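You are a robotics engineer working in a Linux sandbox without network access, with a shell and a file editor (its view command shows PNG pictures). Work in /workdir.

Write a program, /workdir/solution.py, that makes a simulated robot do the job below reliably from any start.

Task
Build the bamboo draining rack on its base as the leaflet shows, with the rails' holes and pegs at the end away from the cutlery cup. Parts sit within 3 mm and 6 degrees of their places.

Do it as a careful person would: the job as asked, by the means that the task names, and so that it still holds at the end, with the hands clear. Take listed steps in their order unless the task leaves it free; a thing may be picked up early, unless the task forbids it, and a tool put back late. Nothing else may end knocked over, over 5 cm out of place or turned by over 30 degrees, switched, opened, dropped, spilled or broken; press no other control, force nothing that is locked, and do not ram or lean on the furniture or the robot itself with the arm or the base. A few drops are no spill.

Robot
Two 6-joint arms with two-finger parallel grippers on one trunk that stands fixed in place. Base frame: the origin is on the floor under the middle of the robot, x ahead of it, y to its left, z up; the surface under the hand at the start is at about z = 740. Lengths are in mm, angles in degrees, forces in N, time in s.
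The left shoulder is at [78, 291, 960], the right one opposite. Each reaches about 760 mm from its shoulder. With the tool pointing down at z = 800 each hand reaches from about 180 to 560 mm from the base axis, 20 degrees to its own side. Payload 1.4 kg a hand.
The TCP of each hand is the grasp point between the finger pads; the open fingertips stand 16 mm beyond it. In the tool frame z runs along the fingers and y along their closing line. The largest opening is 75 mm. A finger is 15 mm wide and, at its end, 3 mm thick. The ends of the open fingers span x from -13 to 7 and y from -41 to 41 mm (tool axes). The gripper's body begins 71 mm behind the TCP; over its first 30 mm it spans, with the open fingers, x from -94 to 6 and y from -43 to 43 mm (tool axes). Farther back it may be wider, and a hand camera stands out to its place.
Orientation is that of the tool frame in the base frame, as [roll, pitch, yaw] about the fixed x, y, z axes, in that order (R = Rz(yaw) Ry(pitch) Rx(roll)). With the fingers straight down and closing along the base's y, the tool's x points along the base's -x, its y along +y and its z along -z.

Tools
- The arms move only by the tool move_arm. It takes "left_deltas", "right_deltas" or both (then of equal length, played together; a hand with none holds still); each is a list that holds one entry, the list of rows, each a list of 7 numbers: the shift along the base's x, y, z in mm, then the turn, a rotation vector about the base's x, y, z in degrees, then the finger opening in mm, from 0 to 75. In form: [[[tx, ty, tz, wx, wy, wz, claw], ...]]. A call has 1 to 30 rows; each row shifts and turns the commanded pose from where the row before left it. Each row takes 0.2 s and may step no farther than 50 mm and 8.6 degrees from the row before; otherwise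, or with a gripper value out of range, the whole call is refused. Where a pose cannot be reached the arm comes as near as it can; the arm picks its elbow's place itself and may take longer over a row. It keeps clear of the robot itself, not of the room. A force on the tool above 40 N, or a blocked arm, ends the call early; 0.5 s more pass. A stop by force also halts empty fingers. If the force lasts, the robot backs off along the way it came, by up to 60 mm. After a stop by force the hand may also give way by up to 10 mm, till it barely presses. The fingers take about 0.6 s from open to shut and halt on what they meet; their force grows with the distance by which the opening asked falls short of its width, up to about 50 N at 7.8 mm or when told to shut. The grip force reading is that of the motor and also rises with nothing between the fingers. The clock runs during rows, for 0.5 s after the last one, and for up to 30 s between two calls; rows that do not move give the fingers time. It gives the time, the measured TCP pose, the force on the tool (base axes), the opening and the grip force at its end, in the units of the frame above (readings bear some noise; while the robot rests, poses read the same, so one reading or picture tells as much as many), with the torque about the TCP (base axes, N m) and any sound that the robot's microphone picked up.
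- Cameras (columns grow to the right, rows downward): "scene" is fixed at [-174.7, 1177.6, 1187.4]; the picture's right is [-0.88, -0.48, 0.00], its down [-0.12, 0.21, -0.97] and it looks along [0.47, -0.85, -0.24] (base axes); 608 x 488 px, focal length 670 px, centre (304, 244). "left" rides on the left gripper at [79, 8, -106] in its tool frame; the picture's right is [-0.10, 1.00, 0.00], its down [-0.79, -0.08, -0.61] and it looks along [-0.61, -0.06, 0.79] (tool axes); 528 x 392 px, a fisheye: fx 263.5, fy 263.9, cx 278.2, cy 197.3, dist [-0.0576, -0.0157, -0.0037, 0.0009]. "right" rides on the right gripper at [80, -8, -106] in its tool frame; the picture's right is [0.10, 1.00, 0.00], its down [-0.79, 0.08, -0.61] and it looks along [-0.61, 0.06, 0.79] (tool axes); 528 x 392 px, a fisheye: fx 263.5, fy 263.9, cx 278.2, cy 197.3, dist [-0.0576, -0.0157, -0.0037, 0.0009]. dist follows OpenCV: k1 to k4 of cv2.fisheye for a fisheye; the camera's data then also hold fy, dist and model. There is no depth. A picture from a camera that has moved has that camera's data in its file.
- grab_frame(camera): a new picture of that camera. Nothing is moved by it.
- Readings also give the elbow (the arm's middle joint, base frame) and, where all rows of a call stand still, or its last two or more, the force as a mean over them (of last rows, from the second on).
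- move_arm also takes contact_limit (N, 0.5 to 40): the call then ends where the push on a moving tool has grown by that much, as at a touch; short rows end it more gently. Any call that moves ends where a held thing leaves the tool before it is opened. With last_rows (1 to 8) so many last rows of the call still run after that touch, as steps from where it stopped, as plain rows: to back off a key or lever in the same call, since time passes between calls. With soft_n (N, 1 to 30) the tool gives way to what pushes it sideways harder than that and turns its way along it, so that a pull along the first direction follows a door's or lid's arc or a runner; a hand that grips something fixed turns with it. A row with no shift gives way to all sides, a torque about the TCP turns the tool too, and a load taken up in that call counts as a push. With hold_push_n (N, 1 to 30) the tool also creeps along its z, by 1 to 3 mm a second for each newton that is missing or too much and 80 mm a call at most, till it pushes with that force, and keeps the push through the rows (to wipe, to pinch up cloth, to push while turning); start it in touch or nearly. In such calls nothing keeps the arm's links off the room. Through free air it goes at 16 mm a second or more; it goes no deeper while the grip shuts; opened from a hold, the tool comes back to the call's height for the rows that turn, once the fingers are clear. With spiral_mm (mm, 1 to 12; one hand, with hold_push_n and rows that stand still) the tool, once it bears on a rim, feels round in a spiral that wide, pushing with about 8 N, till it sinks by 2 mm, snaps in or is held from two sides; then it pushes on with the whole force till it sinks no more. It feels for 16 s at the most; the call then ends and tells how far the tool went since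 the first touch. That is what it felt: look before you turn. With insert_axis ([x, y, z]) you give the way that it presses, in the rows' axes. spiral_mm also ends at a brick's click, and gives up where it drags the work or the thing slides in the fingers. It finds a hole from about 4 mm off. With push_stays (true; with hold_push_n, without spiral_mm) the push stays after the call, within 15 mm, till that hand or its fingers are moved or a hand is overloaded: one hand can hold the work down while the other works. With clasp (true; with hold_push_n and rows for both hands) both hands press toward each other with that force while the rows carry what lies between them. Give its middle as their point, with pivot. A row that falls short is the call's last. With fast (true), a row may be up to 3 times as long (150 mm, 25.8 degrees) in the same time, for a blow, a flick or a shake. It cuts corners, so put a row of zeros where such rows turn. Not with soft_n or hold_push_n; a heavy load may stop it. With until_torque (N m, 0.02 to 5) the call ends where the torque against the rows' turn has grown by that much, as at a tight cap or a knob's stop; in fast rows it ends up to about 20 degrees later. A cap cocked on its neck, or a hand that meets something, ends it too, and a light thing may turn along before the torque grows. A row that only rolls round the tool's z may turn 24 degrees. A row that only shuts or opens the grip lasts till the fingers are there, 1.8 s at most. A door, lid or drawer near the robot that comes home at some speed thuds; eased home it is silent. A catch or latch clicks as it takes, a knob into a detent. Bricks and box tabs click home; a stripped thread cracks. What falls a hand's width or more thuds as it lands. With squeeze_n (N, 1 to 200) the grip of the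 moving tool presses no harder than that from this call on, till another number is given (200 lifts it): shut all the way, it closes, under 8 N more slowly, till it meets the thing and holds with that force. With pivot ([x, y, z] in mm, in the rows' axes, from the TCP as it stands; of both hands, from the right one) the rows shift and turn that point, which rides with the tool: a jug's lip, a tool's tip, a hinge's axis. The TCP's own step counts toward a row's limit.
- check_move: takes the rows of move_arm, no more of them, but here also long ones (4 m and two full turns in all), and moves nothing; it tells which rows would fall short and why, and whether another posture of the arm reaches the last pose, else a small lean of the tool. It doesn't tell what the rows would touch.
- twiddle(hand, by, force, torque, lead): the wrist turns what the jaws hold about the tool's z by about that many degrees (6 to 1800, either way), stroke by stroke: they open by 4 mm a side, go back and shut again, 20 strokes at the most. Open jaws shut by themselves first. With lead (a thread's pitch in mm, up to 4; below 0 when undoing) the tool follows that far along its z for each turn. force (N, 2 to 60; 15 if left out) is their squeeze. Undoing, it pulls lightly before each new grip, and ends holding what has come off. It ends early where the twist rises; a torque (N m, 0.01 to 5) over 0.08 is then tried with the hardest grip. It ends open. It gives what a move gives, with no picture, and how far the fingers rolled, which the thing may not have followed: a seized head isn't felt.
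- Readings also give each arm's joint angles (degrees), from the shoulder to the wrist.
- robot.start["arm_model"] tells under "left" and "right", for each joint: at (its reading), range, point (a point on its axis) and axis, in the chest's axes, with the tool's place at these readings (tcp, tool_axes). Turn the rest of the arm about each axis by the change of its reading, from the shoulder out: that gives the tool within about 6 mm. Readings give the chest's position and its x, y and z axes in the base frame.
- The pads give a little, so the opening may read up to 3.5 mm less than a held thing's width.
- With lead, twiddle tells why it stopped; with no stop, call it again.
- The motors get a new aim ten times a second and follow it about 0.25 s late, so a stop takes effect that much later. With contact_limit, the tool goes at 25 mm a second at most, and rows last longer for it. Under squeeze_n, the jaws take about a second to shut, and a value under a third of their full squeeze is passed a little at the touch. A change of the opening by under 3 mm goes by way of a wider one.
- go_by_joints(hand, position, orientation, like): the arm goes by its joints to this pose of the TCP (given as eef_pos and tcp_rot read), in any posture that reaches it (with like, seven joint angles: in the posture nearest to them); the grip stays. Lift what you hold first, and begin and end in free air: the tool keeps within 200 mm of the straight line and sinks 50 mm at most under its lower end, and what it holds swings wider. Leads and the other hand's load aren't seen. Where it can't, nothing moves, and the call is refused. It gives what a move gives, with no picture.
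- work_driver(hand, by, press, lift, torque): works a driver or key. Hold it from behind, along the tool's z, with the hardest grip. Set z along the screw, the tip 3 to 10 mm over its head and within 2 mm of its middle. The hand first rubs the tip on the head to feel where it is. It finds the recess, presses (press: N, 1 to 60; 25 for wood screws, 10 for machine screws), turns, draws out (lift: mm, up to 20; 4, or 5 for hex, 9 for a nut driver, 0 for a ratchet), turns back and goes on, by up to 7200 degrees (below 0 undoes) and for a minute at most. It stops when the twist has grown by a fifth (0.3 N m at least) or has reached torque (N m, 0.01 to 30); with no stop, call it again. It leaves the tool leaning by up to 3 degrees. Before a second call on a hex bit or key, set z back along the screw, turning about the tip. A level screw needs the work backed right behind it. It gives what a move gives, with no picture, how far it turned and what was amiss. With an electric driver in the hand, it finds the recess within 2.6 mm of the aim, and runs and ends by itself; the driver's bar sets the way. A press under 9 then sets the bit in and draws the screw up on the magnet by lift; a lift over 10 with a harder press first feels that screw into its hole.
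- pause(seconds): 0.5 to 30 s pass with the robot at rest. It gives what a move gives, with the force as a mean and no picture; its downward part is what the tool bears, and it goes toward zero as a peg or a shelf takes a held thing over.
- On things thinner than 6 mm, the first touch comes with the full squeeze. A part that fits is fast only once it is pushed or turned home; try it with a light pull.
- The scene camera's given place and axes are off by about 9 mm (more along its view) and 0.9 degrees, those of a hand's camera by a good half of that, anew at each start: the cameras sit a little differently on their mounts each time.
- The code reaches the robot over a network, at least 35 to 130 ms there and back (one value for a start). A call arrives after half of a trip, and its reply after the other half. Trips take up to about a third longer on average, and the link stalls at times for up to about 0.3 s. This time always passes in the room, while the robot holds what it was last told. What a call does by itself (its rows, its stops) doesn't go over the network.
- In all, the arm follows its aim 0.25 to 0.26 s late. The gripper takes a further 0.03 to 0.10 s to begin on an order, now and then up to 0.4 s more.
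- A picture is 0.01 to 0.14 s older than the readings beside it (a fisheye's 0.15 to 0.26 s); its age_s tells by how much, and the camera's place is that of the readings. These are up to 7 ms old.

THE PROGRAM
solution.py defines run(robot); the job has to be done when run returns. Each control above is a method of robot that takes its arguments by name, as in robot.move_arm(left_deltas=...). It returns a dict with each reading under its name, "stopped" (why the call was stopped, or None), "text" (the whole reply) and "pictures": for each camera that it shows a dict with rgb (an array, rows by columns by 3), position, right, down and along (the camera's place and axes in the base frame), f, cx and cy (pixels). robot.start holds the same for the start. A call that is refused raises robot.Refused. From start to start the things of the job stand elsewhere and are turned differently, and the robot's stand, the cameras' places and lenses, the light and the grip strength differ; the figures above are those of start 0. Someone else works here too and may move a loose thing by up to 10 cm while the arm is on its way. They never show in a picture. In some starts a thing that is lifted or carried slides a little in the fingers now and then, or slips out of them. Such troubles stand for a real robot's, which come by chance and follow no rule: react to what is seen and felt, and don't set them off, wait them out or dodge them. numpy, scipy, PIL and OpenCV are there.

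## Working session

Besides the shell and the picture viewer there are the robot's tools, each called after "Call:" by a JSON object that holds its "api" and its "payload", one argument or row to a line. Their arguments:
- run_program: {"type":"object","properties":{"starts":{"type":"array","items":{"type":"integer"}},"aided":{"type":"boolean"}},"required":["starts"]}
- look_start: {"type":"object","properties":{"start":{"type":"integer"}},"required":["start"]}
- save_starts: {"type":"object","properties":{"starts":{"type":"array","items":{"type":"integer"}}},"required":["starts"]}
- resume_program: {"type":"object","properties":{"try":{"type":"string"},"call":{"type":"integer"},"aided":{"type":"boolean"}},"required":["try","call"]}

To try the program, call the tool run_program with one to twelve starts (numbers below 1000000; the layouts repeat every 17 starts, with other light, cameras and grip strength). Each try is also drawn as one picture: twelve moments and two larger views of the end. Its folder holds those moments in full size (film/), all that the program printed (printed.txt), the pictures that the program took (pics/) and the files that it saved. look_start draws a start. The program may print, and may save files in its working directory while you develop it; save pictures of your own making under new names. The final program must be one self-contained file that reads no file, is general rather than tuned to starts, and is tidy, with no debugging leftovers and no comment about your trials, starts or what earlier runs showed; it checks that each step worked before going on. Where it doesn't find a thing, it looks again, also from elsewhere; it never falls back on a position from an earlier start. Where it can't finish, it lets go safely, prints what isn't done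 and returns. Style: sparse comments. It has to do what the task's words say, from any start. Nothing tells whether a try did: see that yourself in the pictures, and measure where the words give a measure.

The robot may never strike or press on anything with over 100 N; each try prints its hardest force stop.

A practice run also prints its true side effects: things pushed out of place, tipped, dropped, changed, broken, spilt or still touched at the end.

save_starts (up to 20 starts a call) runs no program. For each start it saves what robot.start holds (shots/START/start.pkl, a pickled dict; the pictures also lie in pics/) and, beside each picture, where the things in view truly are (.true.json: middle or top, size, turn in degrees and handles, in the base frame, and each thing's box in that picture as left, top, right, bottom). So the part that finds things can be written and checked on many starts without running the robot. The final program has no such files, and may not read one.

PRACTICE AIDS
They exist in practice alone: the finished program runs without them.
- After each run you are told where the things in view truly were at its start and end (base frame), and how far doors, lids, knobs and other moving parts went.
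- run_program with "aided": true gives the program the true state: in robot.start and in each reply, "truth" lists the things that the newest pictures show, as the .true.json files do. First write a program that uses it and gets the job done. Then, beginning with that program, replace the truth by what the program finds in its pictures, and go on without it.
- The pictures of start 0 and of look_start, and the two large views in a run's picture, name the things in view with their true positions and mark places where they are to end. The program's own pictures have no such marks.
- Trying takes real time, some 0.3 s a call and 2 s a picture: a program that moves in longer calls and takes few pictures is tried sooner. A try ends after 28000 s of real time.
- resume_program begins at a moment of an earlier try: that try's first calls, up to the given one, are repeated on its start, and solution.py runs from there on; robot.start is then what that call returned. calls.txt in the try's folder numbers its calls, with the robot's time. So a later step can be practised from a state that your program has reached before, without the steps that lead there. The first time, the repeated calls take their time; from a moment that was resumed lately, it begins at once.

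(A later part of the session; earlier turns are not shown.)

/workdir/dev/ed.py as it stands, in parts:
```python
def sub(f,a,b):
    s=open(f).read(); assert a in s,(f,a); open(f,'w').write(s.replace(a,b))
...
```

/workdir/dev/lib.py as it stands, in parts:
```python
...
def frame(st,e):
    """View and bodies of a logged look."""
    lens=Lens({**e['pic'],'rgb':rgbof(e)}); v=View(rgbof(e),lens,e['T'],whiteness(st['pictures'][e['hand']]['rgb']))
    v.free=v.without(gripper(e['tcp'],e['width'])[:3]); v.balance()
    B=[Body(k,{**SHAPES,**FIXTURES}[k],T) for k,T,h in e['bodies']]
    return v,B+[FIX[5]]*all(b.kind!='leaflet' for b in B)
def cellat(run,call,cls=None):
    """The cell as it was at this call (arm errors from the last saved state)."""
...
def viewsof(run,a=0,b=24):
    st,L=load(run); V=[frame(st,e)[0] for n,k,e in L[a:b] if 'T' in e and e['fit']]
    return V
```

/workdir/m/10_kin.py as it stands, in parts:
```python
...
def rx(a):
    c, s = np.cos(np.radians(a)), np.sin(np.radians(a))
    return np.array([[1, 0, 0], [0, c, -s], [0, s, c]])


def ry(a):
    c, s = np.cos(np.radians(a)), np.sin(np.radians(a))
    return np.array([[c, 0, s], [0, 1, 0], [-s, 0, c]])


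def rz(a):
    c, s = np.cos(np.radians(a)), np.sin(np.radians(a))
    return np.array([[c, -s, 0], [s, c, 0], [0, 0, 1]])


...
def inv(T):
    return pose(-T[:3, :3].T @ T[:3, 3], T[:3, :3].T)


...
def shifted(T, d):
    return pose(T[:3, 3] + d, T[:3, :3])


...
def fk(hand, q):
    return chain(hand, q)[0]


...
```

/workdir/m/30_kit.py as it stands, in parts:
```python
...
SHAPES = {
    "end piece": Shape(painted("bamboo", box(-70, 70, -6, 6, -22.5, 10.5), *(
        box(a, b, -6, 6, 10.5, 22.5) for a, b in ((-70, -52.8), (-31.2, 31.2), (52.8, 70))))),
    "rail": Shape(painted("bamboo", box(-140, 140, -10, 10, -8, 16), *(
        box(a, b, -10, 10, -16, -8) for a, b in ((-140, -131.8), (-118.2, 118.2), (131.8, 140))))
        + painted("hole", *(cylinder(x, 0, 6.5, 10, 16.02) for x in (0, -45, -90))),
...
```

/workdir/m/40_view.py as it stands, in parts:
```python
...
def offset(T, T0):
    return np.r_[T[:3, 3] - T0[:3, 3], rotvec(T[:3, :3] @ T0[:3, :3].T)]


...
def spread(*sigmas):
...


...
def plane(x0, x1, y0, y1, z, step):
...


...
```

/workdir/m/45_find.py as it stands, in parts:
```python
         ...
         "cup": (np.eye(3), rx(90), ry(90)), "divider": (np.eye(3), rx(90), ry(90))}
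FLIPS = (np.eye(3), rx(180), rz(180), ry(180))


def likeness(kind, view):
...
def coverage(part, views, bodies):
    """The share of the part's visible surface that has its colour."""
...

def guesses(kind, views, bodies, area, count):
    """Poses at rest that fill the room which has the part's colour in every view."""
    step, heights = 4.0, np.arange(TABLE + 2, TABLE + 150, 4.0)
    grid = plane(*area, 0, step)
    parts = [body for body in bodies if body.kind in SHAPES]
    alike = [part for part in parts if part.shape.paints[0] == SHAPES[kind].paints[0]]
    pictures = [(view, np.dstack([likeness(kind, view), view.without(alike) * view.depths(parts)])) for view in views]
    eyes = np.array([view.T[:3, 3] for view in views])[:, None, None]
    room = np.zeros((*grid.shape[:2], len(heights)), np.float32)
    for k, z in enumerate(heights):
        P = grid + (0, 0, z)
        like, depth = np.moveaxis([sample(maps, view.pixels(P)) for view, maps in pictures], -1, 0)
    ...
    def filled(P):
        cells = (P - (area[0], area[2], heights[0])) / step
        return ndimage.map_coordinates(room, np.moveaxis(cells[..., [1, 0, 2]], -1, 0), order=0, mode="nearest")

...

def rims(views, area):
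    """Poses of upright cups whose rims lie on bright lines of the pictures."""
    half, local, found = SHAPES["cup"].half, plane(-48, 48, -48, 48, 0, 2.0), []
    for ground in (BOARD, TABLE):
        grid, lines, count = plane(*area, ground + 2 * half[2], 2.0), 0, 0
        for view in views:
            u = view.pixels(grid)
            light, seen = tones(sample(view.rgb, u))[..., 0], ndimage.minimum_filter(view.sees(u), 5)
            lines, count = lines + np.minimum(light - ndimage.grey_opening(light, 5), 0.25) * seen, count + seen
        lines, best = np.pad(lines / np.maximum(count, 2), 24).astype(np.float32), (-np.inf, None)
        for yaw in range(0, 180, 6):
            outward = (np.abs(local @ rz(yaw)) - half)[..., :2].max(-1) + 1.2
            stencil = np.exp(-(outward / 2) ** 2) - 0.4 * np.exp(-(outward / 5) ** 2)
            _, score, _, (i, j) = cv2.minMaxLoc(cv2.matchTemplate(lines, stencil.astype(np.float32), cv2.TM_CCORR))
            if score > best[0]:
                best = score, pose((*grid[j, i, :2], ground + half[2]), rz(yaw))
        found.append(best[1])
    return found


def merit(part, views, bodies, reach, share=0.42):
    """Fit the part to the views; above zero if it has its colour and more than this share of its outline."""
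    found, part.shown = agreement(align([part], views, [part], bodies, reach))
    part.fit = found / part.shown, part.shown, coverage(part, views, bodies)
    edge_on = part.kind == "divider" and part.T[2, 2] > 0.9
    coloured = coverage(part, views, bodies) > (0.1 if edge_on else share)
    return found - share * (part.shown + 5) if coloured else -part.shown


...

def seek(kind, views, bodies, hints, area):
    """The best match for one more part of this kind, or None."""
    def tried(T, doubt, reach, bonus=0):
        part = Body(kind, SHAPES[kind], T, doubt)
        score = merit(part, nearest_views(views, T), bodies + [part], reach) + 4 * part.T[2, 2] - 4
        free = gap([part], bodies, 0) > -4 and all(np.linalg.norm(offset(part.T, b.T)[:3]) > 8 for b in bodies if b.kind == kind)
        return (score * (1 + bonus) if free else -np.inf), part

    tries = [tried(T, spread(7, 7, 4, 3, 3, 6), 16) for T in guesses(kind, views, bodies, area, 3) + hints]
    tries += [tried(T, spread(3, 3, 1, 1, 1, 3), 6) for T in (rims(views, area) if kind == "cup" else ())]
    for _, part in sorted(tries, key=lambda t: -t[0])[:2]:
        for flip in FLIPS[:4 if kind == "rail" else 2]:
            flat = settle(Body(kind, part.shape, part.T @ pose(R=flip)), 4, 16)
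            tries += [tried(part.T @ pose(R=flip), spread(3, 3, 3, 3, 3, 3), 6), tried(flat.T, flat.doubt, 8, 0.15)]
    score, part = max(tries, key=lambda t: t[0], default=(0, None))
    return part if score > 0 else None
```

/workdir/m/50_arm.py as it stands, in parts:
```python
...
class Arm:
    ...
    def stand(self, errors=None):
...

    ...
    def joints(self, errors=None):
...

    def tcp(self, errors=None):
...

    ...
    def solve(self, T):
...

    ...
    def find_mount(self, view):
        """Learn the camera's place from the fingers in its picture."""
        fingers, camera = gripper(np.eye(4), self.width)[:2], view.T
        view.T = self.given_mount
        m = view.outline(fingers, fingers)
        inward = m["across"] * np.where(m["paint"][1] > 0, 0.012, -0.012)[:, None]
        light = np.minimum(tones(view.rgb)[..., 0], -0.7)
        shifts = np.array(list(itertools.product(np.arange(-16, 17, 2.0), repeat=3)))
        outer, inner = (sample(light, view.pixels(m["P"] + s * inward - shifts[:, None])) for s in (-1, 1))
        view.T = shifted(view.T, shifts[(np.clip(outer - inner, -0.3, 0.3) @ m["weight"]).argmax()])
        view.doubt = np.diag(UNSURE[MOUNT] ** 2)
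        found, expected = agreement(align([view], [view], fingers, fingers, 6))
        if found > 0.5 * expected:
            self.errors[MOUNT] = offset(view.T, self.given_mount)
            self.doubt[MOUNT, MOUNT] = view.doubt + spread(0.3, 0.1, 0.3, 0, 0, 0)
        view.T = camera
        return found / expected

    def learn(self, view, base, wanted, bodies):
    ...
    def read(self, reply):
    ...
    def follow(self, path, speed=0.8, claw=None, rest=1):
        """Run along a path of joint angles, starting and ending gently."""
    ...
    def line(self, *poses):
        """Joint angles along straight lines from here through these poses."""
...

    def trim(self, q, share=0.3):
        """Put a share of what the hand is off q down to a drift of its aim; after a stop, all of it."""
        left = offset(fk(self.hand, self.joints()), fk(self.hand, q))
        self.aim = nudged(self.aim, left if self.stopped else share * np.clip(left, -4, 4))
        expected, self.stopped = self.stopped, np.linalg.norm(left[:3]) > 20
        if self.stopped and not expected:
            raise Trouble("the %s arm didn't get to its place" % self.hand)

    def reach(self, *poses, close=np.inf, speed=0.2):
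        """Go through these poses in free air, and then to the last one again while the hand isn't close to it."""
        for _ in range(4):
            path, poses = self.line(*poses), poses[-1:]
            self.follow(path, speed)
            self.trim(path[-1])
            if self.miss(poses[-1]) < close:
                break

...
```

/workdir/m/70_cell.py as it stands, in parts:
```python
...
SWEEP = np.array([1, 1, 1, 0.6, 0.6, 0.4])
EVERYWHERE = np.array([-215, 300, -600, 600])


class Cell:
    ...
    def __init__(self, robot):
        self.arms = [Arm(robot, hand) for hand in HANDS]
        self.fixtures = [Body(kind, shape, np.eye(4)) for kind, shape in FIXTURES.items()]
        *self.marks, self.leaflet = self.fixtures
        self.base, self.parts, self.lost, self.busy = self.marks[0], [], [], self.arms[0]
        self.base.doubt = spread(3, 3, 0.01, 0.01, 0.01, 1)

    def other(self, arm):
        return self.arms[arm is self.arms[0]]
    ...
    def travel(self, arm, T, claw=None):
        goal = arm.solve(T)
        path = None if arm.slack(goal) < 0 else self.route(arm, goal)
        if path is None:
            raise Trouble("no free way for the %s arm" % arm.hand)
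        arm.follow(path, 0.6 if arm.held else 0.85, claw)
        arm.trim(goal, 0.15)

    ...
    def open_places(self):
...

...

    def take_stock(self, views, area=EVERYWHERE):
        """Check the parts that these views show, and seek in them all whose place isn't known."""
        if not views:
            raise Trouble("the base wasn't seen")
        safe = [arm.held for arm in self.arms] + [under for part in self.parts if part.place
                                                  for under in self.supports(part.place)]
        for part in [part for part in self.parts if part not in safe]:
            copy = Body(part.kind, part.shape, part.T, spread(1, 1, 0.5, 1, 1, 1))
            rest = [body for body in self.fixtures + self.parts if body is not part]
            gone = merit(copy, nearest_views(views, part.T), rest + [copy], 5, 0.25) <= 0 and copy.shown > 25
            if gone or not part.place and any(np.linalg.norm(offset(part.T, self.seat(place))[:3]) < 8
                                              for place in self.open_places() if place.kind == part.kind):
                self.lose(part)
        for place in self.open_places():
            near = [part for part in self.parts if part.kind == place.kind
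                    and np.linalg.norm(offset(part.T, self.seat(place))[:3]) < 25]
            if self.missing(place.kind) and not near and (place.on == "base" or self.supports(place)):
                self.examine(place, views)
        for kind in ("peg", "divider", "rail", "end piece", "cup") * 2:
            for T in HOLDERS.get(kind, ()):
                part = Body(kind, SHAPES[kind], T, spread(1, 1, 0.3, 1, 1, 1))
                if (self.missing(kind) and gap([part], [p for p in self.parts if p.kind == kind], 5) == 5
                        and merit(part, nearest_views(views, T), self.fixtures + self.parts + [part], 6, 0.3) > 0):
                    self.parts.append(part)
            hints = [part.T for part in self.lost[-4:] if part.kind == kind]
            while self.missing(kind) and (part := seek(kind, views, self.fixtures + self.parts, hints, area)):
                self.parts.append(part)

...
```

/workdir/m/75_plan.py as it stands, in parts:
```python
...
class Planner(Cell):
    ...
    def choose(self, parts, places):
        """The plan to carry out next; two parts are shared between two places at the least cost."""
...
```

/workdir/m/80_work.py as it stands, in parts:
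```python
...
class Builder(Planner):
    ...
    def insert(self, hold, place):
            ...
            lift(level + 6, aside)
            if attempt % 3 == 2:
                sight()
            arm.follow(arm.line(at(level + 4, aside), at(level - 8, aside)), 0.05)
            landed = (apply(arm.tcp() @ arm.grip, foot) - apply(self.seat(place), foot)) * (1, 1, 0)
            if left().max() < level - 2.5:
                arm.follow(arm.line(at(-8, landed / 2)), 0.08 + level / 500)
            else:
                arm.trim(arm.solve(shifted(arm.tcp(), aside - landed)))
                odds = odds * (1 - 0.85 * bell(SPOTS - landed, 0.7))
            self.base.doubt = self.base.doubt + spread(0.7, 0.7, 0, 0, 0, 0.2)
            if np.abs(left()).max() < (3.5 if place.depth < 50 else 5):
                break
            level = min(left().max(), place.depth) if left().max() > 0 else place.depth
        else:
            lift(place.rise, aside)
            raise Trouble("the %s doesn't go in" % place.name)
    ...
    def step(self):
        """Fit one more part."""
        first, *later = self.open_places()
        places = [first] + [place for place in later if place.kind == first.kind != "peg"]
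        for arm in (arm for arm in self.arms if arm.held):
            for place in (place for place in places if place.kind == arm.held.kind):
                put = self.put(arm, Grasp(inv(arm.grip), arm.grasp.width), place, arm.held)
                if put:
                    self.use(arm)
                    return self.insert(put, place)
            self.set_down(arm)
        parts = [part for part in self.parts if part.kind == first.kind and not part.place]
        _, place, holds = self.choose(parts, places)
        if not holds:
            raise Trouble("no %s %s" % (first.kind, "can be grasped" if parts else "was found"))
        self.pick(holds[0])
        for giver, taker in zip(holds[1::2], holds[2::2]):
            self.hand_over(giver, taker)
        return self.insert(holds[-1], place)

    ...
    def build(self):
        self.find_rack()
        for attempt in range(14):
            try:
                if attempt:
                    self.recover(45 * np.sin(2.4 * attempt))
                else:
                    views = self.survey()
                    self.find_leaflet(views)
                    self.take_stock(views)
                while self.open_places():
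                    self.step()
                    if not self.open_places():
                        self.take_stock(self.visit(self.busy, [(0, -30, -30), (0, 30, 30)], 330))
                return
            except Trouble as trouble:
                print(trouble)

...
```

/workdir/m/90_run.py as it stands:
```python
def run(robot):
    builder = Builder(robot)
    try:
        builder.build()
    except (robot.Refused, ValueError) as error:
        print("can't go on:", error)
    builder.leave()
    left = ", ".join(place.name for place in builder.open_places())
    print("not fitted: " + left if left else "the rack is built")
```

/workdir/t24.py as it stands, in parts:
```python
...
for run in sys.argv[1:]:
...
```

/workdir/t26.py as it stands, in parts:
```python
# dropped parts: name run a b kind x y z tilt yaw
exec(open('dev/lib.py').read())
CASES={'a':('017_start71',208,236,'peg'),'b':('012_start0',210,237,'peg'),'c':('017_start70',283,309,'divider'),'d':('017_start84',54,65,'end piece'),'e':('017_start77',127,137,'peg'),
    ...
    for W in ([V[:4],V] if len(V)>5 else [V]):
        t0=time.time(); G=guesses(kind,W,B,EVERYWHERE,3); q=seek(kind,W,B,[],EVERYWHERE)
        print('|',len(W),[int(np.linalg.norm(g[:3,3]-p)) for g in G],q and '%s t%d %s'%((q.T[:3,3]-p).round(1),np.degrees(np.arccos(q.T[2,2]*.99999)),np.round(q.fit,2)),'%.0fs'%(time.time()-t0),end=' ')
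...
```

```bash
cd /workdir && cat > e.py <<'E'
exec(open('dev/ed.py').read())
f='m/45_find.py'
sub(f,'FLIPS = (np.eye(3), rx(180), rz(180), ry(180))\n','FLIPS = (np.eye(3), rx(180), rz(180), ry(180))\nAREA = (-215, 300, -600, 600)\n')
sub(f,'def guesses(kind, views, bodies, area, count):','def guesses(kind, views, bodies, count=3):')
sub(f,'plane(*area,','plane(*AREA,')
sub(f,'(area[0], area[2],','(AREA[0], AREA[2],')
sub(f,'def rims(views, area):','def rims(views):')
sub(f,'rims(views, area)','rims(views)')
sub(f,'def seek(kind, views, bodies, hints, area):','def seek(kind, views, bodies, hints):')
sub(f,'guesses(kind, views, bodies, area, 3)','guesses(kind, views, bodies)')
sub(f,'    part.fit = found / part.shown, part.shown, coverage(part, views, bodies)\n','')
f='m/70_cell.py'
sub(f,'EVERYWHERE = np.array([-215, 300, -600, 600])\n','')
sub(f,'def take_stock(self, views, area=EVERYWHERE):','def take_stock(self, views):')
sub(f,'hints, area))','hints))')
sub(f,'arm.trim(goal, 0.15)','arm.trim(T, 0.15)')
f='m/50_arm.py'
sub(f,'''    def trim(self, q, share=0.3):
        """Put a share of what the hand is off q down to a drift of its aim; after a stop, all of it."""
        left = offset(fk(self.hand, self.joints()), fk(self.hand, q))''','''    def trim(self, T, share=0.3):
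        """Put a share of what the hand is off T down to a drift of its aim; after a stop, all of it."""
        left = offset(fk(self.hand, self.joints()), inv(self.stand()) @ T)''')
sub(f,'''            path, poses = self.line(*poses), poses[-1:]
            self.follow(path, speed)
            self.trim(path[-1])
''','''            self.follow(self.line(*poses), speed)
            poses = poses[-1:]
            self.trim(poses[-1])
''')
sub(f,'''        view.T = camera
        return found / expected
''','''        view.T = camera
''')
f='m/80_work.py'
sub(f,'arm.trim(arm.solve(shifted(arm.tcp(), aside - landed)))','arm.trim(shifted(arm.tcp(), aside - landed))')
sub(f,'''        _, place, holds = self.choose(parts, places)
        if not holds:
            raise''','''        on_base = [part for part in parts if (np.abs(part.T[:2, 3]) < self.base.shape.half[:2]).all()]
        for some in filter(None, (on_base, parts)):
            _, place, holds = self.choose(some, places)
            if holds:
                break
        else:
            raise''')
sub(f,'''            except Trouble as trouble:''','''            except self.setbacks as trouble:''')
sub('m/70_cell.py','''        self.base.doubt = spread(3, 3, 0.01, 0.01, 0.01, 1)
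''','''        self.base.doubt = spread(3, 3, 0.01, 0.01, 0.01, 1)
        self.setbacks = Trouble, robot.Refused, ValueError, cv2.error
''')
sub('m/90_run.py','''    try:
        builder.build()
    except (robot.Refused, ValueError) as error:
        print("can't go on:", error)
''','''    builder.build()
''')
FIT='''
_merit = merit
def merit(part, views, bodies, reach, share=0.42):
    r = _merit(part, views, bodies, reach, share)
    part.fit = ((r + share * (part.shown + 5)) / part.shown if r != -part.shown else -1, part.shown, 0)
    return r
'''
open('dev/hooks.py','a').write(FIT); open('dev/lib.py','a').write(FIT)
sub('t26.py',',EVERYWHERE,3)',')'); sub('t26.py',',EVERYWHERE)',')')
E
python e.py; grep -l EVERYWHERE *.py; cat > t30.py <<'E'
exec(open('dev/lib.py').read())
for run,a,b in (('017_start71',208,236),('012_start0',210,237),('017_start84',54,65),('017_start70',283,309)):
    c,st,L=cellat(run,a+4); V=viewsof(run,a,b)[:4]; E=[e for n,k,e in L[a:b] if 'T' in e and e['fit']]
    _,B=frame(st,E[0]); old=c.parts; c.parts=[x for x in B if x.kind in SHAPES]
    for p in c.parts: p.place=next((o.place for o in old if o.kind==p.kind and np.linalg.norm(o.T[:3,3]-p.T[:3,3])<8),None)
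    t0=time.time(); c.take_stock(V); p=c.parts[-1]
    first,*later=c.open_places(); r=c.choose([p],[first])
    print(run,p.kind,p.T[:3,3],first.name,round(r[0]),r[2] and [(h.arm.hand,h.grasp.width,(h.T@h.grasp.T)[:3,2].round(1)) for h in r[2]],'%.0fs'%(time.time()-t0))
E
python t30.py
```

```text
e.py
solution.py
t24.py
t7.py
017_start71 peg [ 45.05 -35.71 819.9 ] far peg 3 23 [('left', 12, array([-0. , -0.2, -1. ])), ('left', 12, array([-0.1, -0.5, -0.9])), ('right', 12, array([ 0.8,  0.6, -0. ])), ('right', 12, array([ 0.4,  0.4, -0.9]))] 6s
012_start0 peg [  7.41  41.17 820.05] far peg 2 19 [('right', 12, array([ 0.5,  0.4, -0.8])), ('right', 12, array([ 0.2,  1. , -0.1])), ('left', 12, array([-0.3, -0.7, -0.6])), ('left', 12, array([ 0.2, -0. , -1. ]))] 5s
017_start84 end piece [-26.48  18.7  784.44] left end piece 4 [('left', 12, array([ 0.2, -0.2, -1. ])), ('left', 12, array([ 0.3,  0. , -0.9]))] 9s
017_start70 divider [-138.42 -208.64  774.85] divider 8 [('right', 3, array([ 0.2, -0.5, -0.9])), ('right', 3, array([ 0.9, -0. , -0.5]))] 2s
```

```bash
cd /workdir && sed -i 's/,EVERYWHERE//' t24.py t7.py && ./build.sh dev/hooks.py dev/full.py && python -c "
import ast;ast.parse(open('solution.py').read())" && python -m pyflakes solution.py 2>&1 | head; cat n2.sh nt.sh mvd.py; timeout 300 python t9.py 1 | tail -5 | cut -c1-200
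```

```text
python3.13: No module named pyflakes
#!/bin/sh
./nt.sh $1 ${2:-260} | sed -E 's/ ok0\.[5-9] //g; s/@[0-9]+ [fn]p[123] 12 [lr][0-9]+>[lr][0-9]+//g; s/stock 4 missing \[\]//g; s/runs.[0-9]+_start//; s/\*-?[0-2],-?[0-2] ?/*/g; s/GRIP2 [0-9]+ \[-?[0-3][.0-9]* -?[0-3][.0-9]* -?[0-3][.0-9]*\]//g; s/stock ([0-9]+) missing /s\1/g; s/ +/ /g'
#!/bin/sh
for d in runs/$1*; do echo; echo "== $d"; sed -E 's/ +/ /g; s/\[ /[/g; s/ \]/]/g; s/-?0\. /0 /g; s/-0([, ])/0\1/g; s/^(@[0-9]+) [0-9]+s/\1/; s/([lr]) t(-?[0-9]+) y-?[0-9]+/\1\2/g; s/ end piece/E/; s/(f|n)(ar|ear) peg /\1p/; s/(f|n)(ar|ear) rail/\1R/' $d/notes.txt | cut -c1-${2:-260} | tr '\n' ' ' | sed 's/TROUBLE/\nTROUBLE/g'; done; echo
# things that moved while no hand was near
exec(open('dev/lib.py').read())
for f in sorted(glob.glob('runs/%s*/log.pkl'%sys.argv[1])):
    st,L=pickle.load(open(f,'rb')); s=int(f.split('start')[1].split('/')[0]); o=origin(s)
    known=[(t['name'],np.array(t['centre'])) for t in truth0(s) if 'centre' in t]; out=[]
    for i,(n,k,e) in enumerate(L):
        if 'T' not in e or not e['truth']: continue
        for t in e['truth']:
            if 'centre' not in t: continue
            p=np.array(t['centre']); d=min([np.linalg.norm(p-q) for nm,q in known if nm==t['name']],default=0)
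            if d>6:
                known.append((t['name'],p)); kind=KIND.get(t['name'])
                if any(h and k==kind for k,T,h in e['bodies']) or any(pl.kind==kind and np.linalg.norm(pl.T[:3,3]-(p-o))<5 for pl in PLACES): continue
                out.append('%d %s %s t%d y%d d%d'%(i+1,t['name'][-7:],(p-o).astype(int),t['tilt'],t['yaw'],d))
    print(f[5:-8],' | '.join(out))
== 1  e12 ll1 w0.9; e12 rr1 w1.0; r20 ll0 w0.9; r20 ll1 w0.6; p12 rr4 w1.0; p12 rr3 w1.0; p12 rr3 w1.0; p12 rr3 w0.8; p12 rr2 w1.0; p12 rr2 w1.0; c52 rr4 w0.6; d3 rr3 w1.0; t 17
```

Call:
{"api": "run_program", "payload": {
  "starts": [86,88,98,101,87,90,92,94,95,97,99,100],
  "aided": true
}}

```text
start 86: the program ran to its end; ended at 599 s after 317 calls; force stops 0; side effects: none; picture: runs/018_start86/film.png
truly, at the start (base frame, mm): bamboo end piece middle [284.0, 39.0, 774.0], turned 66.0 degrees; drilled bamboo rail middle [404.0, 225.0, 768.0], turned 0.0 degrees; brown peg middle [469.0, -190.0, 794.0], turned 90.0 degrees; brown peg middle [524.0, -190.0, 794.0], turned 90.0 degrees; brown peg middle [469.0, -240.0, 794.0], turned 90.0 degrees; bamboo end piece middle [517.0, -385.0, 770.0], turned -35.0 degrees; drilled bamboo rail middle [435.0, 360.0, 768.0], turned -3.0 degrees; brown peg middle [524.0, -240.0, 794.0], turned 90.0 degrees; brown peg middle [469.0, -290.0, 794.0], turned 90.0 degrees; brown peg middle [524.0, -290.0, 794.0], turned 90.0 degrees; cutlery cup middle [314.0, -310.0, 794.0], turned -90.0 degrees; cup divider middle [389.0, -310.0, 804.0], turned -90.0 degrees; rack base middle [424.0, 15.0, 760.0], turned -90.0 degrees; white parts board middle [404.0, 15.0, 755.0], turned -90.0 degrees; rack leaflet middle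 [692.0, 100.0, 873.0], turned -94.0 degrees
truly, at the end (base frame, mm): bamboo end piece middle [425.0, 141.0, 778.0], turned -180.0 degrees; drilled bamboo rail middle [383.0, 16.0, 797.0], turned -90.0 degrees; brown peg middle [467.0, 61.0, 837.0], turned 105.0 degrees; brown peg middle [467.0, 106.0, 837.0], turned 120.0 degrees; brown peg middle [382.0, 106.0, 837.0], turned 120.0 degrees; bamboo end piece middle [425.0, -109.0, 778.0], turned 0.0 degrees; drilled bamboo rail middle [467.0, 16.0, 797.0], turned -90.0 degrees; brown peg middle [383.0, 16.0, 837.0], turned 90.0 degrees; brown peg middle [467.0, 15.0, 837.0], turned 105.0 degrees; brown peg middle [383.0, 61.0, 837.0], turned 165.0 degrees; cutlery cup middle [424.0, -53.0, 798.0], turned 90.0 degrees; cup divider middle [424.0, -53.0, 812.0], turned 0.0 degrees; red napkin middle [612.0, 530.0, 755.0], its own corners [[661.0, 569.0, 741.0], [715.0, 516.0, 741.0], [564.0, 431.0, 746.0], [530.0, 632.0, 741.0]], 35% lying open
STOP 71 stopped in row 8 (left hand): the held thing left the tool; the commanded pose is now the measured one
the rail slipped out of the left hand
cpu 59 s, sim 599 s, calls 317

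start 88: the program ran to its end; ended at 645 s after 322 calls; force stops 0; side effects: none; picture: runs/018_start88/film.png
truly, at the start (base frame, mm): bamboo end piece middle [297.0, -116.0, 774.0], turned -74.0 degrees; drilled bamboo rail middle [404.0, 275.0, 768.0], turned 0.0 degrees; brown peg middle [469.0, -140.0, 794.0], turned 90.0 degrees; brown peg middle [524.0, -140.0, 794.0], turned 90.0 degrees; brown peg middle [469.0, -190.0, 794.0], turned 90.0 degrees; bamboo end piece middle [497.0, -346.0, 746.0], turned -163.0 degrees; drilled bamboo rail middle [366.0, 348.0, 768.0], turned 171.0 degrees; brown peg middle [524.0, -190.0, 794.0], turned 90.0 degrees; brown peg middle [469.0, -240.0, 794.0], turned 90.0 degrees; brown peg middle [524.0, -240.0, 794.0], turned 90.0 degrees; cutlery cup middle [314.0, -260.0, 794.0], turned -90.0 degrees; cup divider middle [389.0, -260.0, 804.0], turned -90.0 degrees; rack base middle [424.0, 65.0, 760.0], turned -90.0 degrees; white parts board middle [404.0, 65.0, 755.0], turned -90.0 degrees
truly, at the end (base frame, mm): bamboo end piece middle [425.0, -60.0, 778.0], turned 180.0 degrees; drilled bamboo rail middle [383.0, 65.0, 797.0], turned -90.0 degrees; brown peg middle [467.0, 155.0, 837.0], turned 120.0 degrees; brown peg middle [467.0, 111.0, 837.0], turned 120.0 degrees; brown peg middle [467.0, 66.0, 837.0], turned 120.0 degrees; bamboo end piece middle [425.0, 190.0, 778.0], turned 180.0 degrees; drilled bamboo rail middle [467.0, 66.0, 797.0], turned -90.0 degrees; brown peg middle [383.0, 110.0, 837.0], turned 135.0 degrees; brown peg middle [383.0, 155.0, 837.0], turned 135.0 degrees; brown peg middle [383.0, 65.0, 837.0], turned 149.0 degrees; cutlery cup middle [424.0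, -3.0, 798.0], turned -90.0 degrees; cup divider middle [423.0, -3.0, 812.0], turned 180.0 degrees; rack base middle [424.0, 65.0, 760.0], turned -90.0 degrees; red napkin middle [612.0, 580.0, 755.0], its own corners [[661.0, 618.0, 741.0], [715.0, 566.0, 741.0], [564.0, 481.0, 746.0], [530.0, 682.0, 741.0]], 35% lying open; white parts board middle [404.0, 65.0, 755.0], turned -90.0 degrees
the left hand doesn't get round the peg
the cup isn't where it was
cpu 71 s, sim 645 s, calls 322

start 98: the program ran to its end; ended at 636 s after 331 calls; force stops 0; side effects: none; picture: runs/018_start98/film.png
truly, at the start (base frame, mm): bamboo end piece middle [278.0, -131.0, 774.0], turned 71.0 degrees; drilled bamboo rail middle [413.0, 233.0, 768.0], turned 163.0 degrees; brown peg middle [469.0, -190.0, 794.0], turned 90.0 degrees; brown peg middle [524.0, -190.0, 794.0], turned 90.0 degrees; brown peg middle [469.0, -240.0, 794.0], turned 90.0 degrees; bamboo end piece middle [621.0, -297.0, 762.0], turned -71.0 degrees; drilled bamboo rail middle [412.0, 359.0, 768.0], turned -6.0 degrees; brown peg middle [524.0, -240.0, 794.0], turned 90.0 degrees; brown peg middle [469.0, -290.0, 794.0], turned 90.0 degrees; brown peg middle [524.0, -290.0, 794.0], turned 90.0 degrees; cutlery cup middle [314.0, -310.0, 794.0], turned -90.0 degrees; cup divider middle [389.0, -310.0, 804.0], turned -90.0 degrees; rack base middle [424.0, 15.0, 760.0], turned -90.0 degrees; white parts board middle [404.0, 15.0, 755.0], turned -90.0 degrees; rack leaflet middle [683.0, 48.0, 873.0], turned -91.0 degrees
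truly, at the end (base frame, mm): bamboo end piece middle [425.0, -109.0, 778.0], turned 0.0 degrees; drilled bamboo rail middle [467.0, 16.0, 797.0], turned -90.0 degrees; brown peg middle [467.0, 17.0, 837.0], turned 120.0 degrees; brown peg middle [467.0, 106.0, 837.0], turned 120.0 degrees; brown peg middle [383.0, 106.0, 837.0], turned 120.0 degrees; bamboo end piece middle [425.0, 141.0, 778.0], turned 0.0 degrees; drilled bamboo rail middle [383.0, 16.0, 797.0], turned -90.0 degrees; brown peg middle [383.0, 61.0, 837.0], turned 150.0 degrees; brown peg middle [467.0, 61.0, 837.0], turned 135.0 degrees; brown peg middle [383.0, 15.0, 837.0], turned 105.0 degrees; cutlery cup middle [424.0, -53.0, 798.0], turned -90.0 degrees; cup divider middle [424.0, -53.0, 812.0], turned 0.0 degrees; red napkin middle [612.0, 530.0, 755.0], its own corners [[661.0, 568.0, 741.0], [715.0, 516.0, 741.0], [564.0, 431.0, 746.0], [530.0, 632.0, 741.0]], 35% lying open
the rail slipped out of the left hand
STOP 89 stopped in row 1 (left hand): the held thing left the tool; the commanded pose is now the measured one
the left arm was stopped: stopped in row 1 (left hand): the held thing left the tool; the commanded pose is now the measured one
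the cup isn't where it was
cpu 73 s, sim 636 s, calls 331

start 101: the program ran to its end; ended at 521 s after 279 calls; force stops 0; side effects: none; picture: runs/018_start101/film.png
truly, at the start (base frame, mm): bamboo end piece middle [389.0, -185.0, 774.0], turned 180.0 degrees; drilled bamboo rail middle [454.0, 225.0, 768.0], turned 0.0 degrees; brown peg middle [519.0, -190.0, 794.0], turned 90.0 degrees; brown peg middle [574.0, -190.0, 794.0], turned 90.0 degrees; brown peg middle [519.0, -240.0, 794.0], turned 90.0 degrees; bamboo end piece middle [290.0, -174.0, 762.0], turned -87.0 degrees; drilled bamboo rail middle [421.0, 294.0, 768.0], turned 14.0 degrees; brown peg middle [574.0, -240.0, 794.0], turned 90.0 degrees; brown peg middle [519.0, -290.0, 794.0], turned 90.0 degrees; brown peg middle [574.0, -290.0, 794.0], turned 90.0 degrees; cutlery cup middle [364.0, -310.0, 794.0], turned -90.0 degrees; cup divider middle [439.0, -310.0, 804.0], turned -90.0 degrees; white parts board middle [454.0, 15.0, 755.0], turned -90.0 degrees; rack base middle [474.0, 15.0, 760.0], turned -90.0 degrees
truly, at the end (base frame, mm): bamboo end piece middle [475.0, -109.0, 778.0], turned 180.0 degrees; drilled bamboo rail middle [433.0, 15.0, 797.0], turned -90.0 degrees; brown peg middle [517.0, 106.0, 837.0], turned 120.0 degrees; brown peg middle [517.0, 61.0, 837.0], turned 105.0 degrees; brown peg middle [433.0, 61.0, 837.0], turned 120.0 degrees; bamboo end piece middle [475.0, 141.0, 778.0], turned 0.0 degrees; drilled bamboo rail middle [517.0, 16.0, 797.0], turned -90.0 degrees; brown peg middle [433.0, 106.0, 837.0], turned 135.0 degrees; brown peg middle [517.0, 16.0, 837.0], turned 120.0 degrees; brown peg middle [433.0, 15.0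, 837.0], turned 150.0 degrees; cutlery cup middle [475.0, -52.0, 798.0], turned -90.0 degrees; cup divider middle [475.0, -52.0, 812.0], turned 0.0 degrees
cpu 55 s, sim 521 s, calls 279

start 87: the program ran to its end; ended at 553 s after 286 calls; force stops 0; side effects: drain end0 is still touched; picture: runs/018_start87/film.png
truly, at the start (base frame, mm): bamboo end piece middle [371.0, -395.0, 762.0], turned -12.0 degrees; drilled bamboo rail middle [454.0, 225.0, 768.0], turned 0.0 degrees; brown peg middle [519.0, -190.0, 794.0], turned 90.0 degrees; brown peg middle [574.0, -190.0, 794.0], turned 90.0 degrees; brown peg middle [519.0, -240.0, 794.0], turned 90.0 degrees; bamboo end piece middle [277.0, -239.0, 762.0], turned -96.0 degrees; drilled bamboo rail middle [454.0, 300.0, 768.0], turned 0.0 degrees; brown peg middle [574.0, -240.0, 794.0], turned 90.0 degrees; brown peg middle [519.0, -290.0, 794.0], turned 90.0 degrees; brown peg middle [574.0, -290.0, 794.0], turned 90.0 degrees; cutlery cup middle [364.0, -310.0, 794.0], turned -90.0 degrees; cup divider middle [439.0, -310.0, 804.0], turned -90.0 degrees; white parts board middle [454.0, 15.0, 755.0], turned -90.0 degrees; rack base middle [474.0, 15.0, 760.0], turned -90.0 degrees
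truly, at the end (base frame, mm): bamboo end piece middle [433.0, -113.0, 809.0], turned 0.0 degrees; drilled bamboo rail middle [454.0, 225.0, 768.0], turned 0.0 degrees; brown peg middle [519.0, -190.0, 794.0], turned 90.0 degrees; brown peg middle [574.0, -190.0, 794.0], turned 90.0 degrees; brown peg middle [519.0, -240.0, 794.0], turned 90.0 degrees; bamboo end piece middle [277.0, -239.0, 762.0], turned -96.0 degrees; drilled bamboo rail middle [454.0, 300.0, 768.0], turned 0.0 degrees; brown peg middle [574.0, -240.0, 794.0], turned 90.0 degrees; brown peg middle [519.0, -290.0, 794.0], turned 90.0 degrees; brown peg middle [574.0, -290.0, 794.0], turned 90.0 degrees; cutlery cup middle [364.0, -310.0, 794.0], turned -90.0 degrees; cup divider middle [439.0, -310.0, 804.0], turned -90.0 degrees; rack base middle [474.0, 15.0, 760.0], turned -90.0 degrees; white parts board middle [454.0, 15.0, 755.0], turned -90.0 degrees; rack leaflet middle [757.0, 64.0, 873.0], turned -90.0 degrees
the right end piece doesn't go in
the right end piece doesn't go in
the right end piece doesn't go in
the right end piece doesn't go in
cpu 36 s, sim 553 s, calls 286

start 90: the program ran to its end; ended at 575 s after 285 calls; force stops 0; side effects: none; picture: runs/018_start90/film.png
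truly, at the start (base frame, mm): bamboo end piece middle [446.0, -221.0, 774.0], turned 5.0 degrees; drilled bamboo rail middle [354.0, 325.0, 768.0], turned 0.0 degrees; brown peg middle [419.0, -90.0, 794.0], turned 90.0 degrees; brown peg middle [474.0, -90.0, 794.0], turned 90.0 degrees; brown peg middle [419.0, -140.0, 794.0], turned 90.0 degrees; bamboo end piece middle [289.0, -140.0, 774.0], turned 180.0 degrees; drilled bamboo rail middle [385.0, 406.0, 768.0], turned 171.0 degrees; brown peg middle [474.0, -140.0, 794.0], turned 90.0 degrees; brown peg middle [419.0, -190.0, 794.0], turned 90.0 degrees; brown peg middle [474.0, -190.0, 794.0], turned 90.0 degrees; cutlery cup middle [264.0, -210.0, 794.0], turned -90.0 degrees; cup divider middle [339.0, -210.0, 804.0], turned -90.0 degrees; rack base middle [374.0, 115.0, 760.0], turned -90.0 degrees; white parts board middle [354.0, 115.0, 755.0], turned -90.0 degrees; rack leaflet middle [663.0, 112.0, 873.0], turned -80.0 degrees
truly, at the end (base frame, mm): bamboo end piece middle [375.0, 240.0, 778.0], turned 0.0 degrees; drilled bamboo rail middle [333.0, 114.0, 797.0], turned -90.0 degrees; brown peg middle [417.0, 204.0, 837.0], turned 120.0 degrees; brown peg middle [417.0, 160.0, 837.0], turned 135.0 degrees; brown peg middle [417.0, 114.0, 837.0], turned 135.0 degrees; bamboo end piece middle [375.0, -10.0, 778.0], turned 180.0 degrees; drilled bamboo rail middle [417.0, 115.0, 797.0], turned -90.0 degrees; brown peg middle [333.0, 204.0, 837.0], turned 120.0 degrees; brown peg middle [333.0, 159.0, 837.0], turned 135.0 degrees; brown peg middle [334.0, 114.0, 837.0], turned 150.0 degrees; cutlery cup middle [375.0, 47.0, 798.0], turned -90.0 degrees; cup divider middle [374.0, 46.0, 812.0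], turned -180.0 degrees; rack base middle [374.0, 115.0, 760.0], turned -90.0 degrees; white parts board middle [354.0, 115.0, 755.0], turned -90.0 degrees
cpu 62 s, sim 575 s, calls 285

start 92: the program ran to its end; ended at 575 s after 292 calls; force stops 0; side effects: none; picture: runs/018_start92/film.png
truly, at the start (base frame, mm): bamboo end piece middle [538.0, -307.0, 746.0], turned 95.0 degrees; drilled bamboo rail middle [354.0, 275.0, 768.0], turned 0.0 degrees; brown peg middle [419.0, -140.0, 794.0], turned 90.0 degrees; brown peg middle [474.0, -140.0, 794.0], turned 90.0 degrees; brown peg middle [419.0, -190.0, 794.0], turned 90.0 degrees; bamboo end piece middle [274.0, -150.0, 774.0], turned 13.0 degrees; drilled bamboo rail middle [321.0, 427.0, 768.0], turned 56.0 degrees; brown peg middle [474.0, -190.0, 794.0], turned 90.0 degrees; brown peg middle [419.0, -240.0, 794.0], turned 90.0 degrees; brown peg middle [474.0, -240.0, 794.0], turned 90.0 degrees; cutlery cup middle [244.0, -267.0, 794.0], turned -169.0 degrees; cup divider middle [339.0, -260.0, 804.0], turned -90.0 degrees; rack base middle [374.0, 65.0, 760.0], turned -90.0 degrees; white parts board middle [354.0, 65.0, 755.0], turned -90.0 degrees; rack leaflet middle [637.0, 32.0, 873.0], turned -91.0 degrees
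truly, at the end (base frame, mm): bamboo end piece middle [375.0, 190.0, 778.0], turned 0.0 degrees; drilled bamboo rail middle [417.0, 65.0, 797.0], turned -90.0 degrees; brown peg middle [417.0, 155.0, 837.0], turned 120.0 degrees; brown peg middle [417.0, 110.0, 837.0], turned 120.0 degrees; brown peg middle [417.0, 65.0, 837.0], turned 120.0 degrees; bamboo end piece middle [375.0, -60.0, 778.0], turned 0.0 degrees; drilled bamboo rail middle [333.0, 65.0, 797.0], turned -90.0 degrees; brown peg middle [333.0, 110.0, 837.0], turned 150.0 degrees; brown peg middle [333.0, 155.0, 837.0], turned 134.0 degrees; brown peg middle [333.0, 65.0, 837.0], turned 90.0 degrees; cutlery cup middle [374.0, -2.0, 798.0], turned 90.0 degrees; cup divider middle [373.0, -2.0, 812.0], turned -180.0 degrees; red napkin middle [562.0, 580.0, 755.0], its own corners [[611.0, 618.0, 741.0], [665.0, 566.0, 741.0], [514.0, 481.0, 746.0], [480.0, 682.0, 741.0]], 35% lying open; rack base middle [374.0, 65.0, 760.0], turned -90.0 degrees; white parts board middle [354.0, 65.0, 755.0], turned -90.0 degrees
the left end piece wasn't seen to sit home
cpu 61 s, sim 574 s, calls 292

start 94: the program ran to its end; ended at 564 s after 299 calls; force stops 0; side effects: none; picture: runs/018_start94/film.png
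truly, at the start (base frame, mm): bamboo end piece middle [320.0, 18.0, 774.0], turned -120.0 degrees; drilled bamboo rail middle [454.0, 275.0, 768.0], turned 0.0 degrees; brown peg middle [519.0, -140.0, 794.0], turned 90.0 degrees; brown peg middle [574.0, -140.0, 794.0], turned 90.0 degrees; brown peg middle [519.0, -190.0, 794.0], turned 90.0 degrees; bamboo end piece middle [636.0, -289.0, 746.0], turned 98.0 degrees; drilled bamboo rail middle [437.0, 329.0, 768.0], turned 172.0 degrees; brown peg middle [574.0, -190.0, 794.0], turned 90.0 degrees; brown peg middle [519.0, -240.0, 794.0], turned 90.0 degrees; brown peg middle [574.0, -240.0, 794.0], turned 90.0 degrees; cutlery cup middle [364.0, -260.0, 794.0], turned -90.0 degrees; cup divider middle [439.0, -260.0, 804.0], turned -90.0 degrees; rack base middle [474.0, 65.0, 760.0], turned -90.0 degrees; white parts board middle [454.0, 65.0, 755.0], turned -90.0 degrees; rack leaflet middle [731.0, 147.0, 873.0], turned -90.0 degrees
truly, at the end (base frame, mm): bamboo end piece middle [475.0, -59.0, 778.0], turned 180.0 degrees; drilled bamboo rail middle [433.0, 66.0, 797.0], turned -90.0 degrees; brown peg middle [517.0, 155.0, 837.0], turned 90.0 degrees; brown peg middle [517.0, 110.0, 837.0], turned 120.0 degrees; brown peg middle [433.0, 156.0, 837.0], turned 150.0 degrees; bamboo end piece middle [475.0, 191.0, 778.0], turned 0.0 degrees; drilled bamboo rail middle [517.0, 65.0, 797.0], turned -90.0 degrees; brown peg middle [517.0, 65.0, 837.0], turned 135.0 degrees; brown peg middle [433.0, 111.0, 837.0], turned 120.0 degrees; brown peg middle [433.0, 66.0, 837.0], turned 150.0 degrees; cutlery cup middle [474.0, -3.0, 798.0], turned -90.0 degrees; cup divider middle [475.0, -3.0, 812.0],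 turned -180.0 degrees; rack base middle [474.0, 65.0, 760.0], turned -90.0 degrees; white parts board middle [454.0, 65.0, 755.0], turned -90.0 degrees
cpu 58 s, sim 564 s, calls 299

start 95: the program ran to its end; ended at 606 s after 303 calls; force stops 0; side effects: none; picture: runs/018_start95/film.png
truly, at the start (base frame, mm): bamboo end piece middle [511.0, -308.0, 746.0], turned 26.0 degrees; drilled bamboo rail middle [404.0, 325.0, 768.0], turned 0.0 degrees; brown peg middle [469.0, -90.0, 794.0], turned 90.0 degrees; brown peg middle [524.0, -90.0, 794.0], turned 90.0 degrees; brown peg middle [469.0, -140.0, 794.0], turned 90.0 degrees; bamboo end piece middle [294.0, -81.0, 774.0], turned 23.0 degrees; drilled bamboo rail middle [425.0, 491.0, 768.0], turned -75.0 degrees; brown peg middle [524.0, -140.0, 794.0], turned 90.0 degrees; brown peg middle [469.0, -190.0, 794.0], turned 90.0 degrees; brown peg middle [524.0, -190.0, 794.0], turned 90.0 degrees; cutlery cup middle [314.0, -210.0, 794.0], turned -90.0 degrees; cup divider middle [389.0, -210.0, 804.0], turned -90.0 degrees; rack base middle [424.0, 115.0, 760.0], turned -90.0 degrees; white parts board middle [404.0, 115.0, 755.0], turned -90.0 degrees
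truly, at the end (base frame, mm): bamboo end piece middle [425.0, 240.0, 778.0], turned 0.0 degrees; drilled bamboo rail middle [468.0, 115.0, 797.0], turned -90.0 degrees; brown peg middle [468.0, 205.0, 837.0], turned 120.0 degrees; brown peg middle [468.0, 115.0, 837.0], turned 119.0 degrees; brown peg middle [468.0, 160.0, 837.0], turned 120.0 degrees; bamboo end piece middle [425.0, -10.0, 778.0], turned 0.0 degrees; drilled bamboo rail middle [384.0, 116.0, 797.0], turned -90.0 degrees; brown peg middle [384.0, 205.0, 837.0], turned 90.0 degrees; brown peg middle [384.0, 161.0, 837.0], turned 135.0 degrees; brown peg middle [384.0, 116.0, 837.0], turned 105.0 degrees; cutlery cup middle [425.0, 47.0, 798.0], turned -90.0 degrees; cup divider middle [425.0, 48.0, 812.0], turned -180.0 degrees; rack base middle [425.0, 115.0, 760.0], turned -90.0 degrees; white parts board middle [404.0, 115.0, 755.0], turned -90.0 degrees
the rail isn't where it was
cpu 60 s, sim 606 s, calls 303

start 97: the program ran to its end; ended at 559 s after 291 calls; force stops 0; side effects: none; picture: runs/018_start97/film.png
truly, at the start (base frame, mm): bamboo end piece middle [309.0, -331.0, 774.0], turned -97.0 degrees; drilled bamboo rail middle [454.0, 225.0, 768.0], turned 0.0 degrees; brown peg middle [519.0, -190.0, 794.0], turned 90.0 degrees; brown peg middle [574.0, -190.0, 794.0], turned 90.0 degrees; brown peg middle [519.0, -240.0, 794.0], turned 90.0 degrees; bamboo end piece middle [389.0, -240.0, 774.0], turned 180.0 degrees; drilled bamboo rail middle [493.0, 324.0, 768.0], turned 20.0 degrees; brown peg middle [574.0, -240.0, 794.0], turned 90.0 degrees; brown peg middle [519.0, -290.0, 794.0], turned 90.0 degrees; brown peg middle [574.0, -290.0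, 794.0], turned 90.0 degrees; cutlery cup middle [364.0, -310.0, 794.0], turned -90.0 degrees; cup divider middle [439.0, -310.0, 804.0], turned -90.0 degrees; rack base middle [474.0, 15.0, 760.0], turned -90.0 degrees; white parts board middle [454.0, 15.0, 755.0], turned -90.0 degrees
truly, at the end (base frame, mm): bamboo end piece middle [475.0, 141.0, 778.0], turned 0.0 degrees; drilled bamboo rail middle [517.0, 15.0, 797.0], turned -90.0 degrees; brown peg middle [518.0, 105.0, 837.0], turned 75.0 degrees; brown peg middle [433.0, 106.0, 837.0], turned 120.0 degrees; brown peg middle [433.0, 61.0, 837.0], turned 120.0 degrees; bamboo end piece middle [475.0, -109.0, 778.0], turned 180.0 degrees; drilled bamboo rail middle [433.0, 16.0, 797.0], turned -90.0 degrees; brown peg middle [517.0, 60.0, 837.0], turned 135.0 degrees; brown peg middle [518.0, 16.0, 837.0], turned 120.0 degrees; brown peg middle [433.0, 16.0, 837.0], turned 105.0 degrees; cutlery cup middle [475.0, -53.0, 798.0], turned -90.0 degrees; cup divider middle [475.0, -53.0, 812.0], turned 0.0 degrees
cpu 62 s, sim 559 s, calls 291

start 99: the program ran to its end; ended at 594 s after 306 calls; force stops 0; side effects: none; picture: runs/018_start99/film.png
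truly, at the start (base frame, mm): bamboo end piece middle [263.0, -69.0, 774.0], turned 180.0 degrees; drilled bamboo rail middle [354.0, 325.0, 768.0], turned 0.0 degrees; brown peg middle [419.0, -90.0, 794.0], turned 90.0 degrees; brown peg middle [474.0, -90.0, 794.0], turned 90.0 degrees; brown peg middle [419.0, -140.0, 794.0], turned 90.0 degrees; bamboo end piece middle [289.0, -140.0, 774.0], turned 180.0 degrees; drilled bamboo rail middle [354.0, 400.0, 768.0], turned 0.0 degrees; brown peg middle [474.0, -140.0, 794.0], turned 90.0 degrees; brown peg middle [419.0, -190.0, 794.0], turned 90.0 degrees; brown peg middle [474.0, -190.0, 794.0], turned 90.0 degrees; cutlery cup middle [226.0, -219.0, 794.0], turned 121.0 degrees; cup divider middle [339.0, -210.0, 804.0], turned -90.0 degrees; rack base middle [374.0, 115.0, 760.0], turned -90.0 degrees; white parts board middle [354.0, 115.0, 755.0], turned -90.0 degrees; rack leaflet middle [661.0, 102.0, 873.0], turned -97.0 degrees
truly, at the end (base frame, mm): bamboo end piece middle [375.0, 241.0, 778.0], turned 180.0 degrees; drilled bamboo rail middle [417.0, 115.0, 797.0], turned -90.0 degrees; brown peg middle [417.0, 205.0, 837.0], turned 120.0 degrees; brown peg middle [333.0, 206.0, 837.0], turned 135.0 degrees; brown peg middle [417.0, 160.0, 837.0], turned 120.0 degrees; bamboo end piece middle [375.0, -9.0, 778.0], turned 0.0 degrees; drilled bamboo rail middle [333.0, 116.0, 797.0], turned -90.0 degrees; brown peg middle [334.0, 161.0, 837.0], turned 150.0 degrees; brown peg middle [417.0, 115.0, 837.0], turned 119.0 degrees; brown peg middle [333.0, 115.0, 837.0], turned 150.0 degrees; cutlery cup middle [375.0, 47.0, 798.0], turned -90.0 degrees; cup divider middle [375.0, 46.0, 812.0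], turned 0.0 degrees; rack base middle [374.0, 115.0, 760.0], turned -90.0 degrees; white parts board middle [354.0, 115.0, 755.0], turned -90.0 degrees; red napkin middle [562.0, 630.0, 755.0], its own corners [[611.0, 668.0, 741.0], [665.0, 616.0, 741.0], [514.0, 531.0, 746.0], [480.0, 732.0, 741.0]], 35% lying open
the rail isn't where it was
the far peg 1 wasn't seen to sit home
cpu 64 s, sim 594 s, calls 306

start 100: the program ran to its end; ended at 530 s after 287 calls; force stops 0; side effects: none; picture: runs/018_start100/film.png
truly, at the start (base frame, mm): bamboo end piece middle [526.0, -334.0, 762.0], turned -11.0 degrees; drilled bamboo rail middle [404.0, 275.0, 768.0], turned 0.0 degrees; brown peg middle [469.0, -140.0, 794.0], turned 90.0 degrees; brown peg middle [524.0, -140.0, 794.0], turned 90.0 degrees; brown peg middle [469.0, -190.0, 794.0], turned 90.0 degrees; bamboo end piece middle [302.0, -151.0, 774.0], turned 180.0 degrees; drilled bamboo rail middle [404.0, 350.0, 768.0], turned 0.0 degrees; brown peg middle [524.0, -190.0, 794.0], turned 90.0 degrees; brown peg middle [469.0, -240.0, 794.0], turned 90.0 degrees; brown peg middle [524.0, -240.0, 794.0], turned 90.0 degrees; cutlery cup middle [314.0, -260.0, 794.0], turned -90.0 degrees; cup divider middle [389.0, -260.0, 804.0], turned -90.0 degrees; rack base middle [424.0, 65.0, 760.0], turned -90.0 degrees; white parts board middle [404.0, 65.0, 755.0], turned -90.0 degrees; rack leaflet middle [702.0, 17.0, 873.0], turned -98.0 degrees
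truly, at the end (base frame, mm): bamboo end piece middle [425.0, -60.0, 778.0], turned 0.0 degrees; drilled bamboo rail middle [467.0, 66.0, 797.0], turned -90.0 degrees; brown peg middle [467.0, 156.0, 837.0], turned 121.0 degrees; brown peg middle [467.0, 66.0, 837.0], turned 135.0 degrees; brown peg middle [467.0, 110.0, 837.0], turned 104.0 degrees; bamboo end piece middle [425.0, 190.0, 778.0], turned 0.0 degrees; drilled bamboo rail middle [383.0, 65.0, 797.0], turned -90.0 degrees; brown peg middle [384.0, 110.0, 837.0], turned 135.0 degrees; brown peg middle [383.0, 155.0, 837.0], turned 135.0 degrees; brown peg middle [383.0, 65.0, 837.0], turned 135.0 degrees; cutlery cup middle [424.0, -3.0, 798.0], turned -90.0 degrees; cup divider middle [423.0, -3.0, 812.0], turned 180.0 degrees; rack base middle [424.0, 65.0, 760.0], turned -90.0 degrees; white parts board middle [404.0, 65.0, 755.0], turned -90.0 degrees; red napkin middle [612.0, 580.0, 755.0], its own corners [[661.0, 619.0, 741.0], [715.0, 566.0, 741.0], [564.0, 481.0, 746.0], [530.0, 682.0, 741.0]], 35% lying open
cpu 56 s, sim 530 s, calls 287
```

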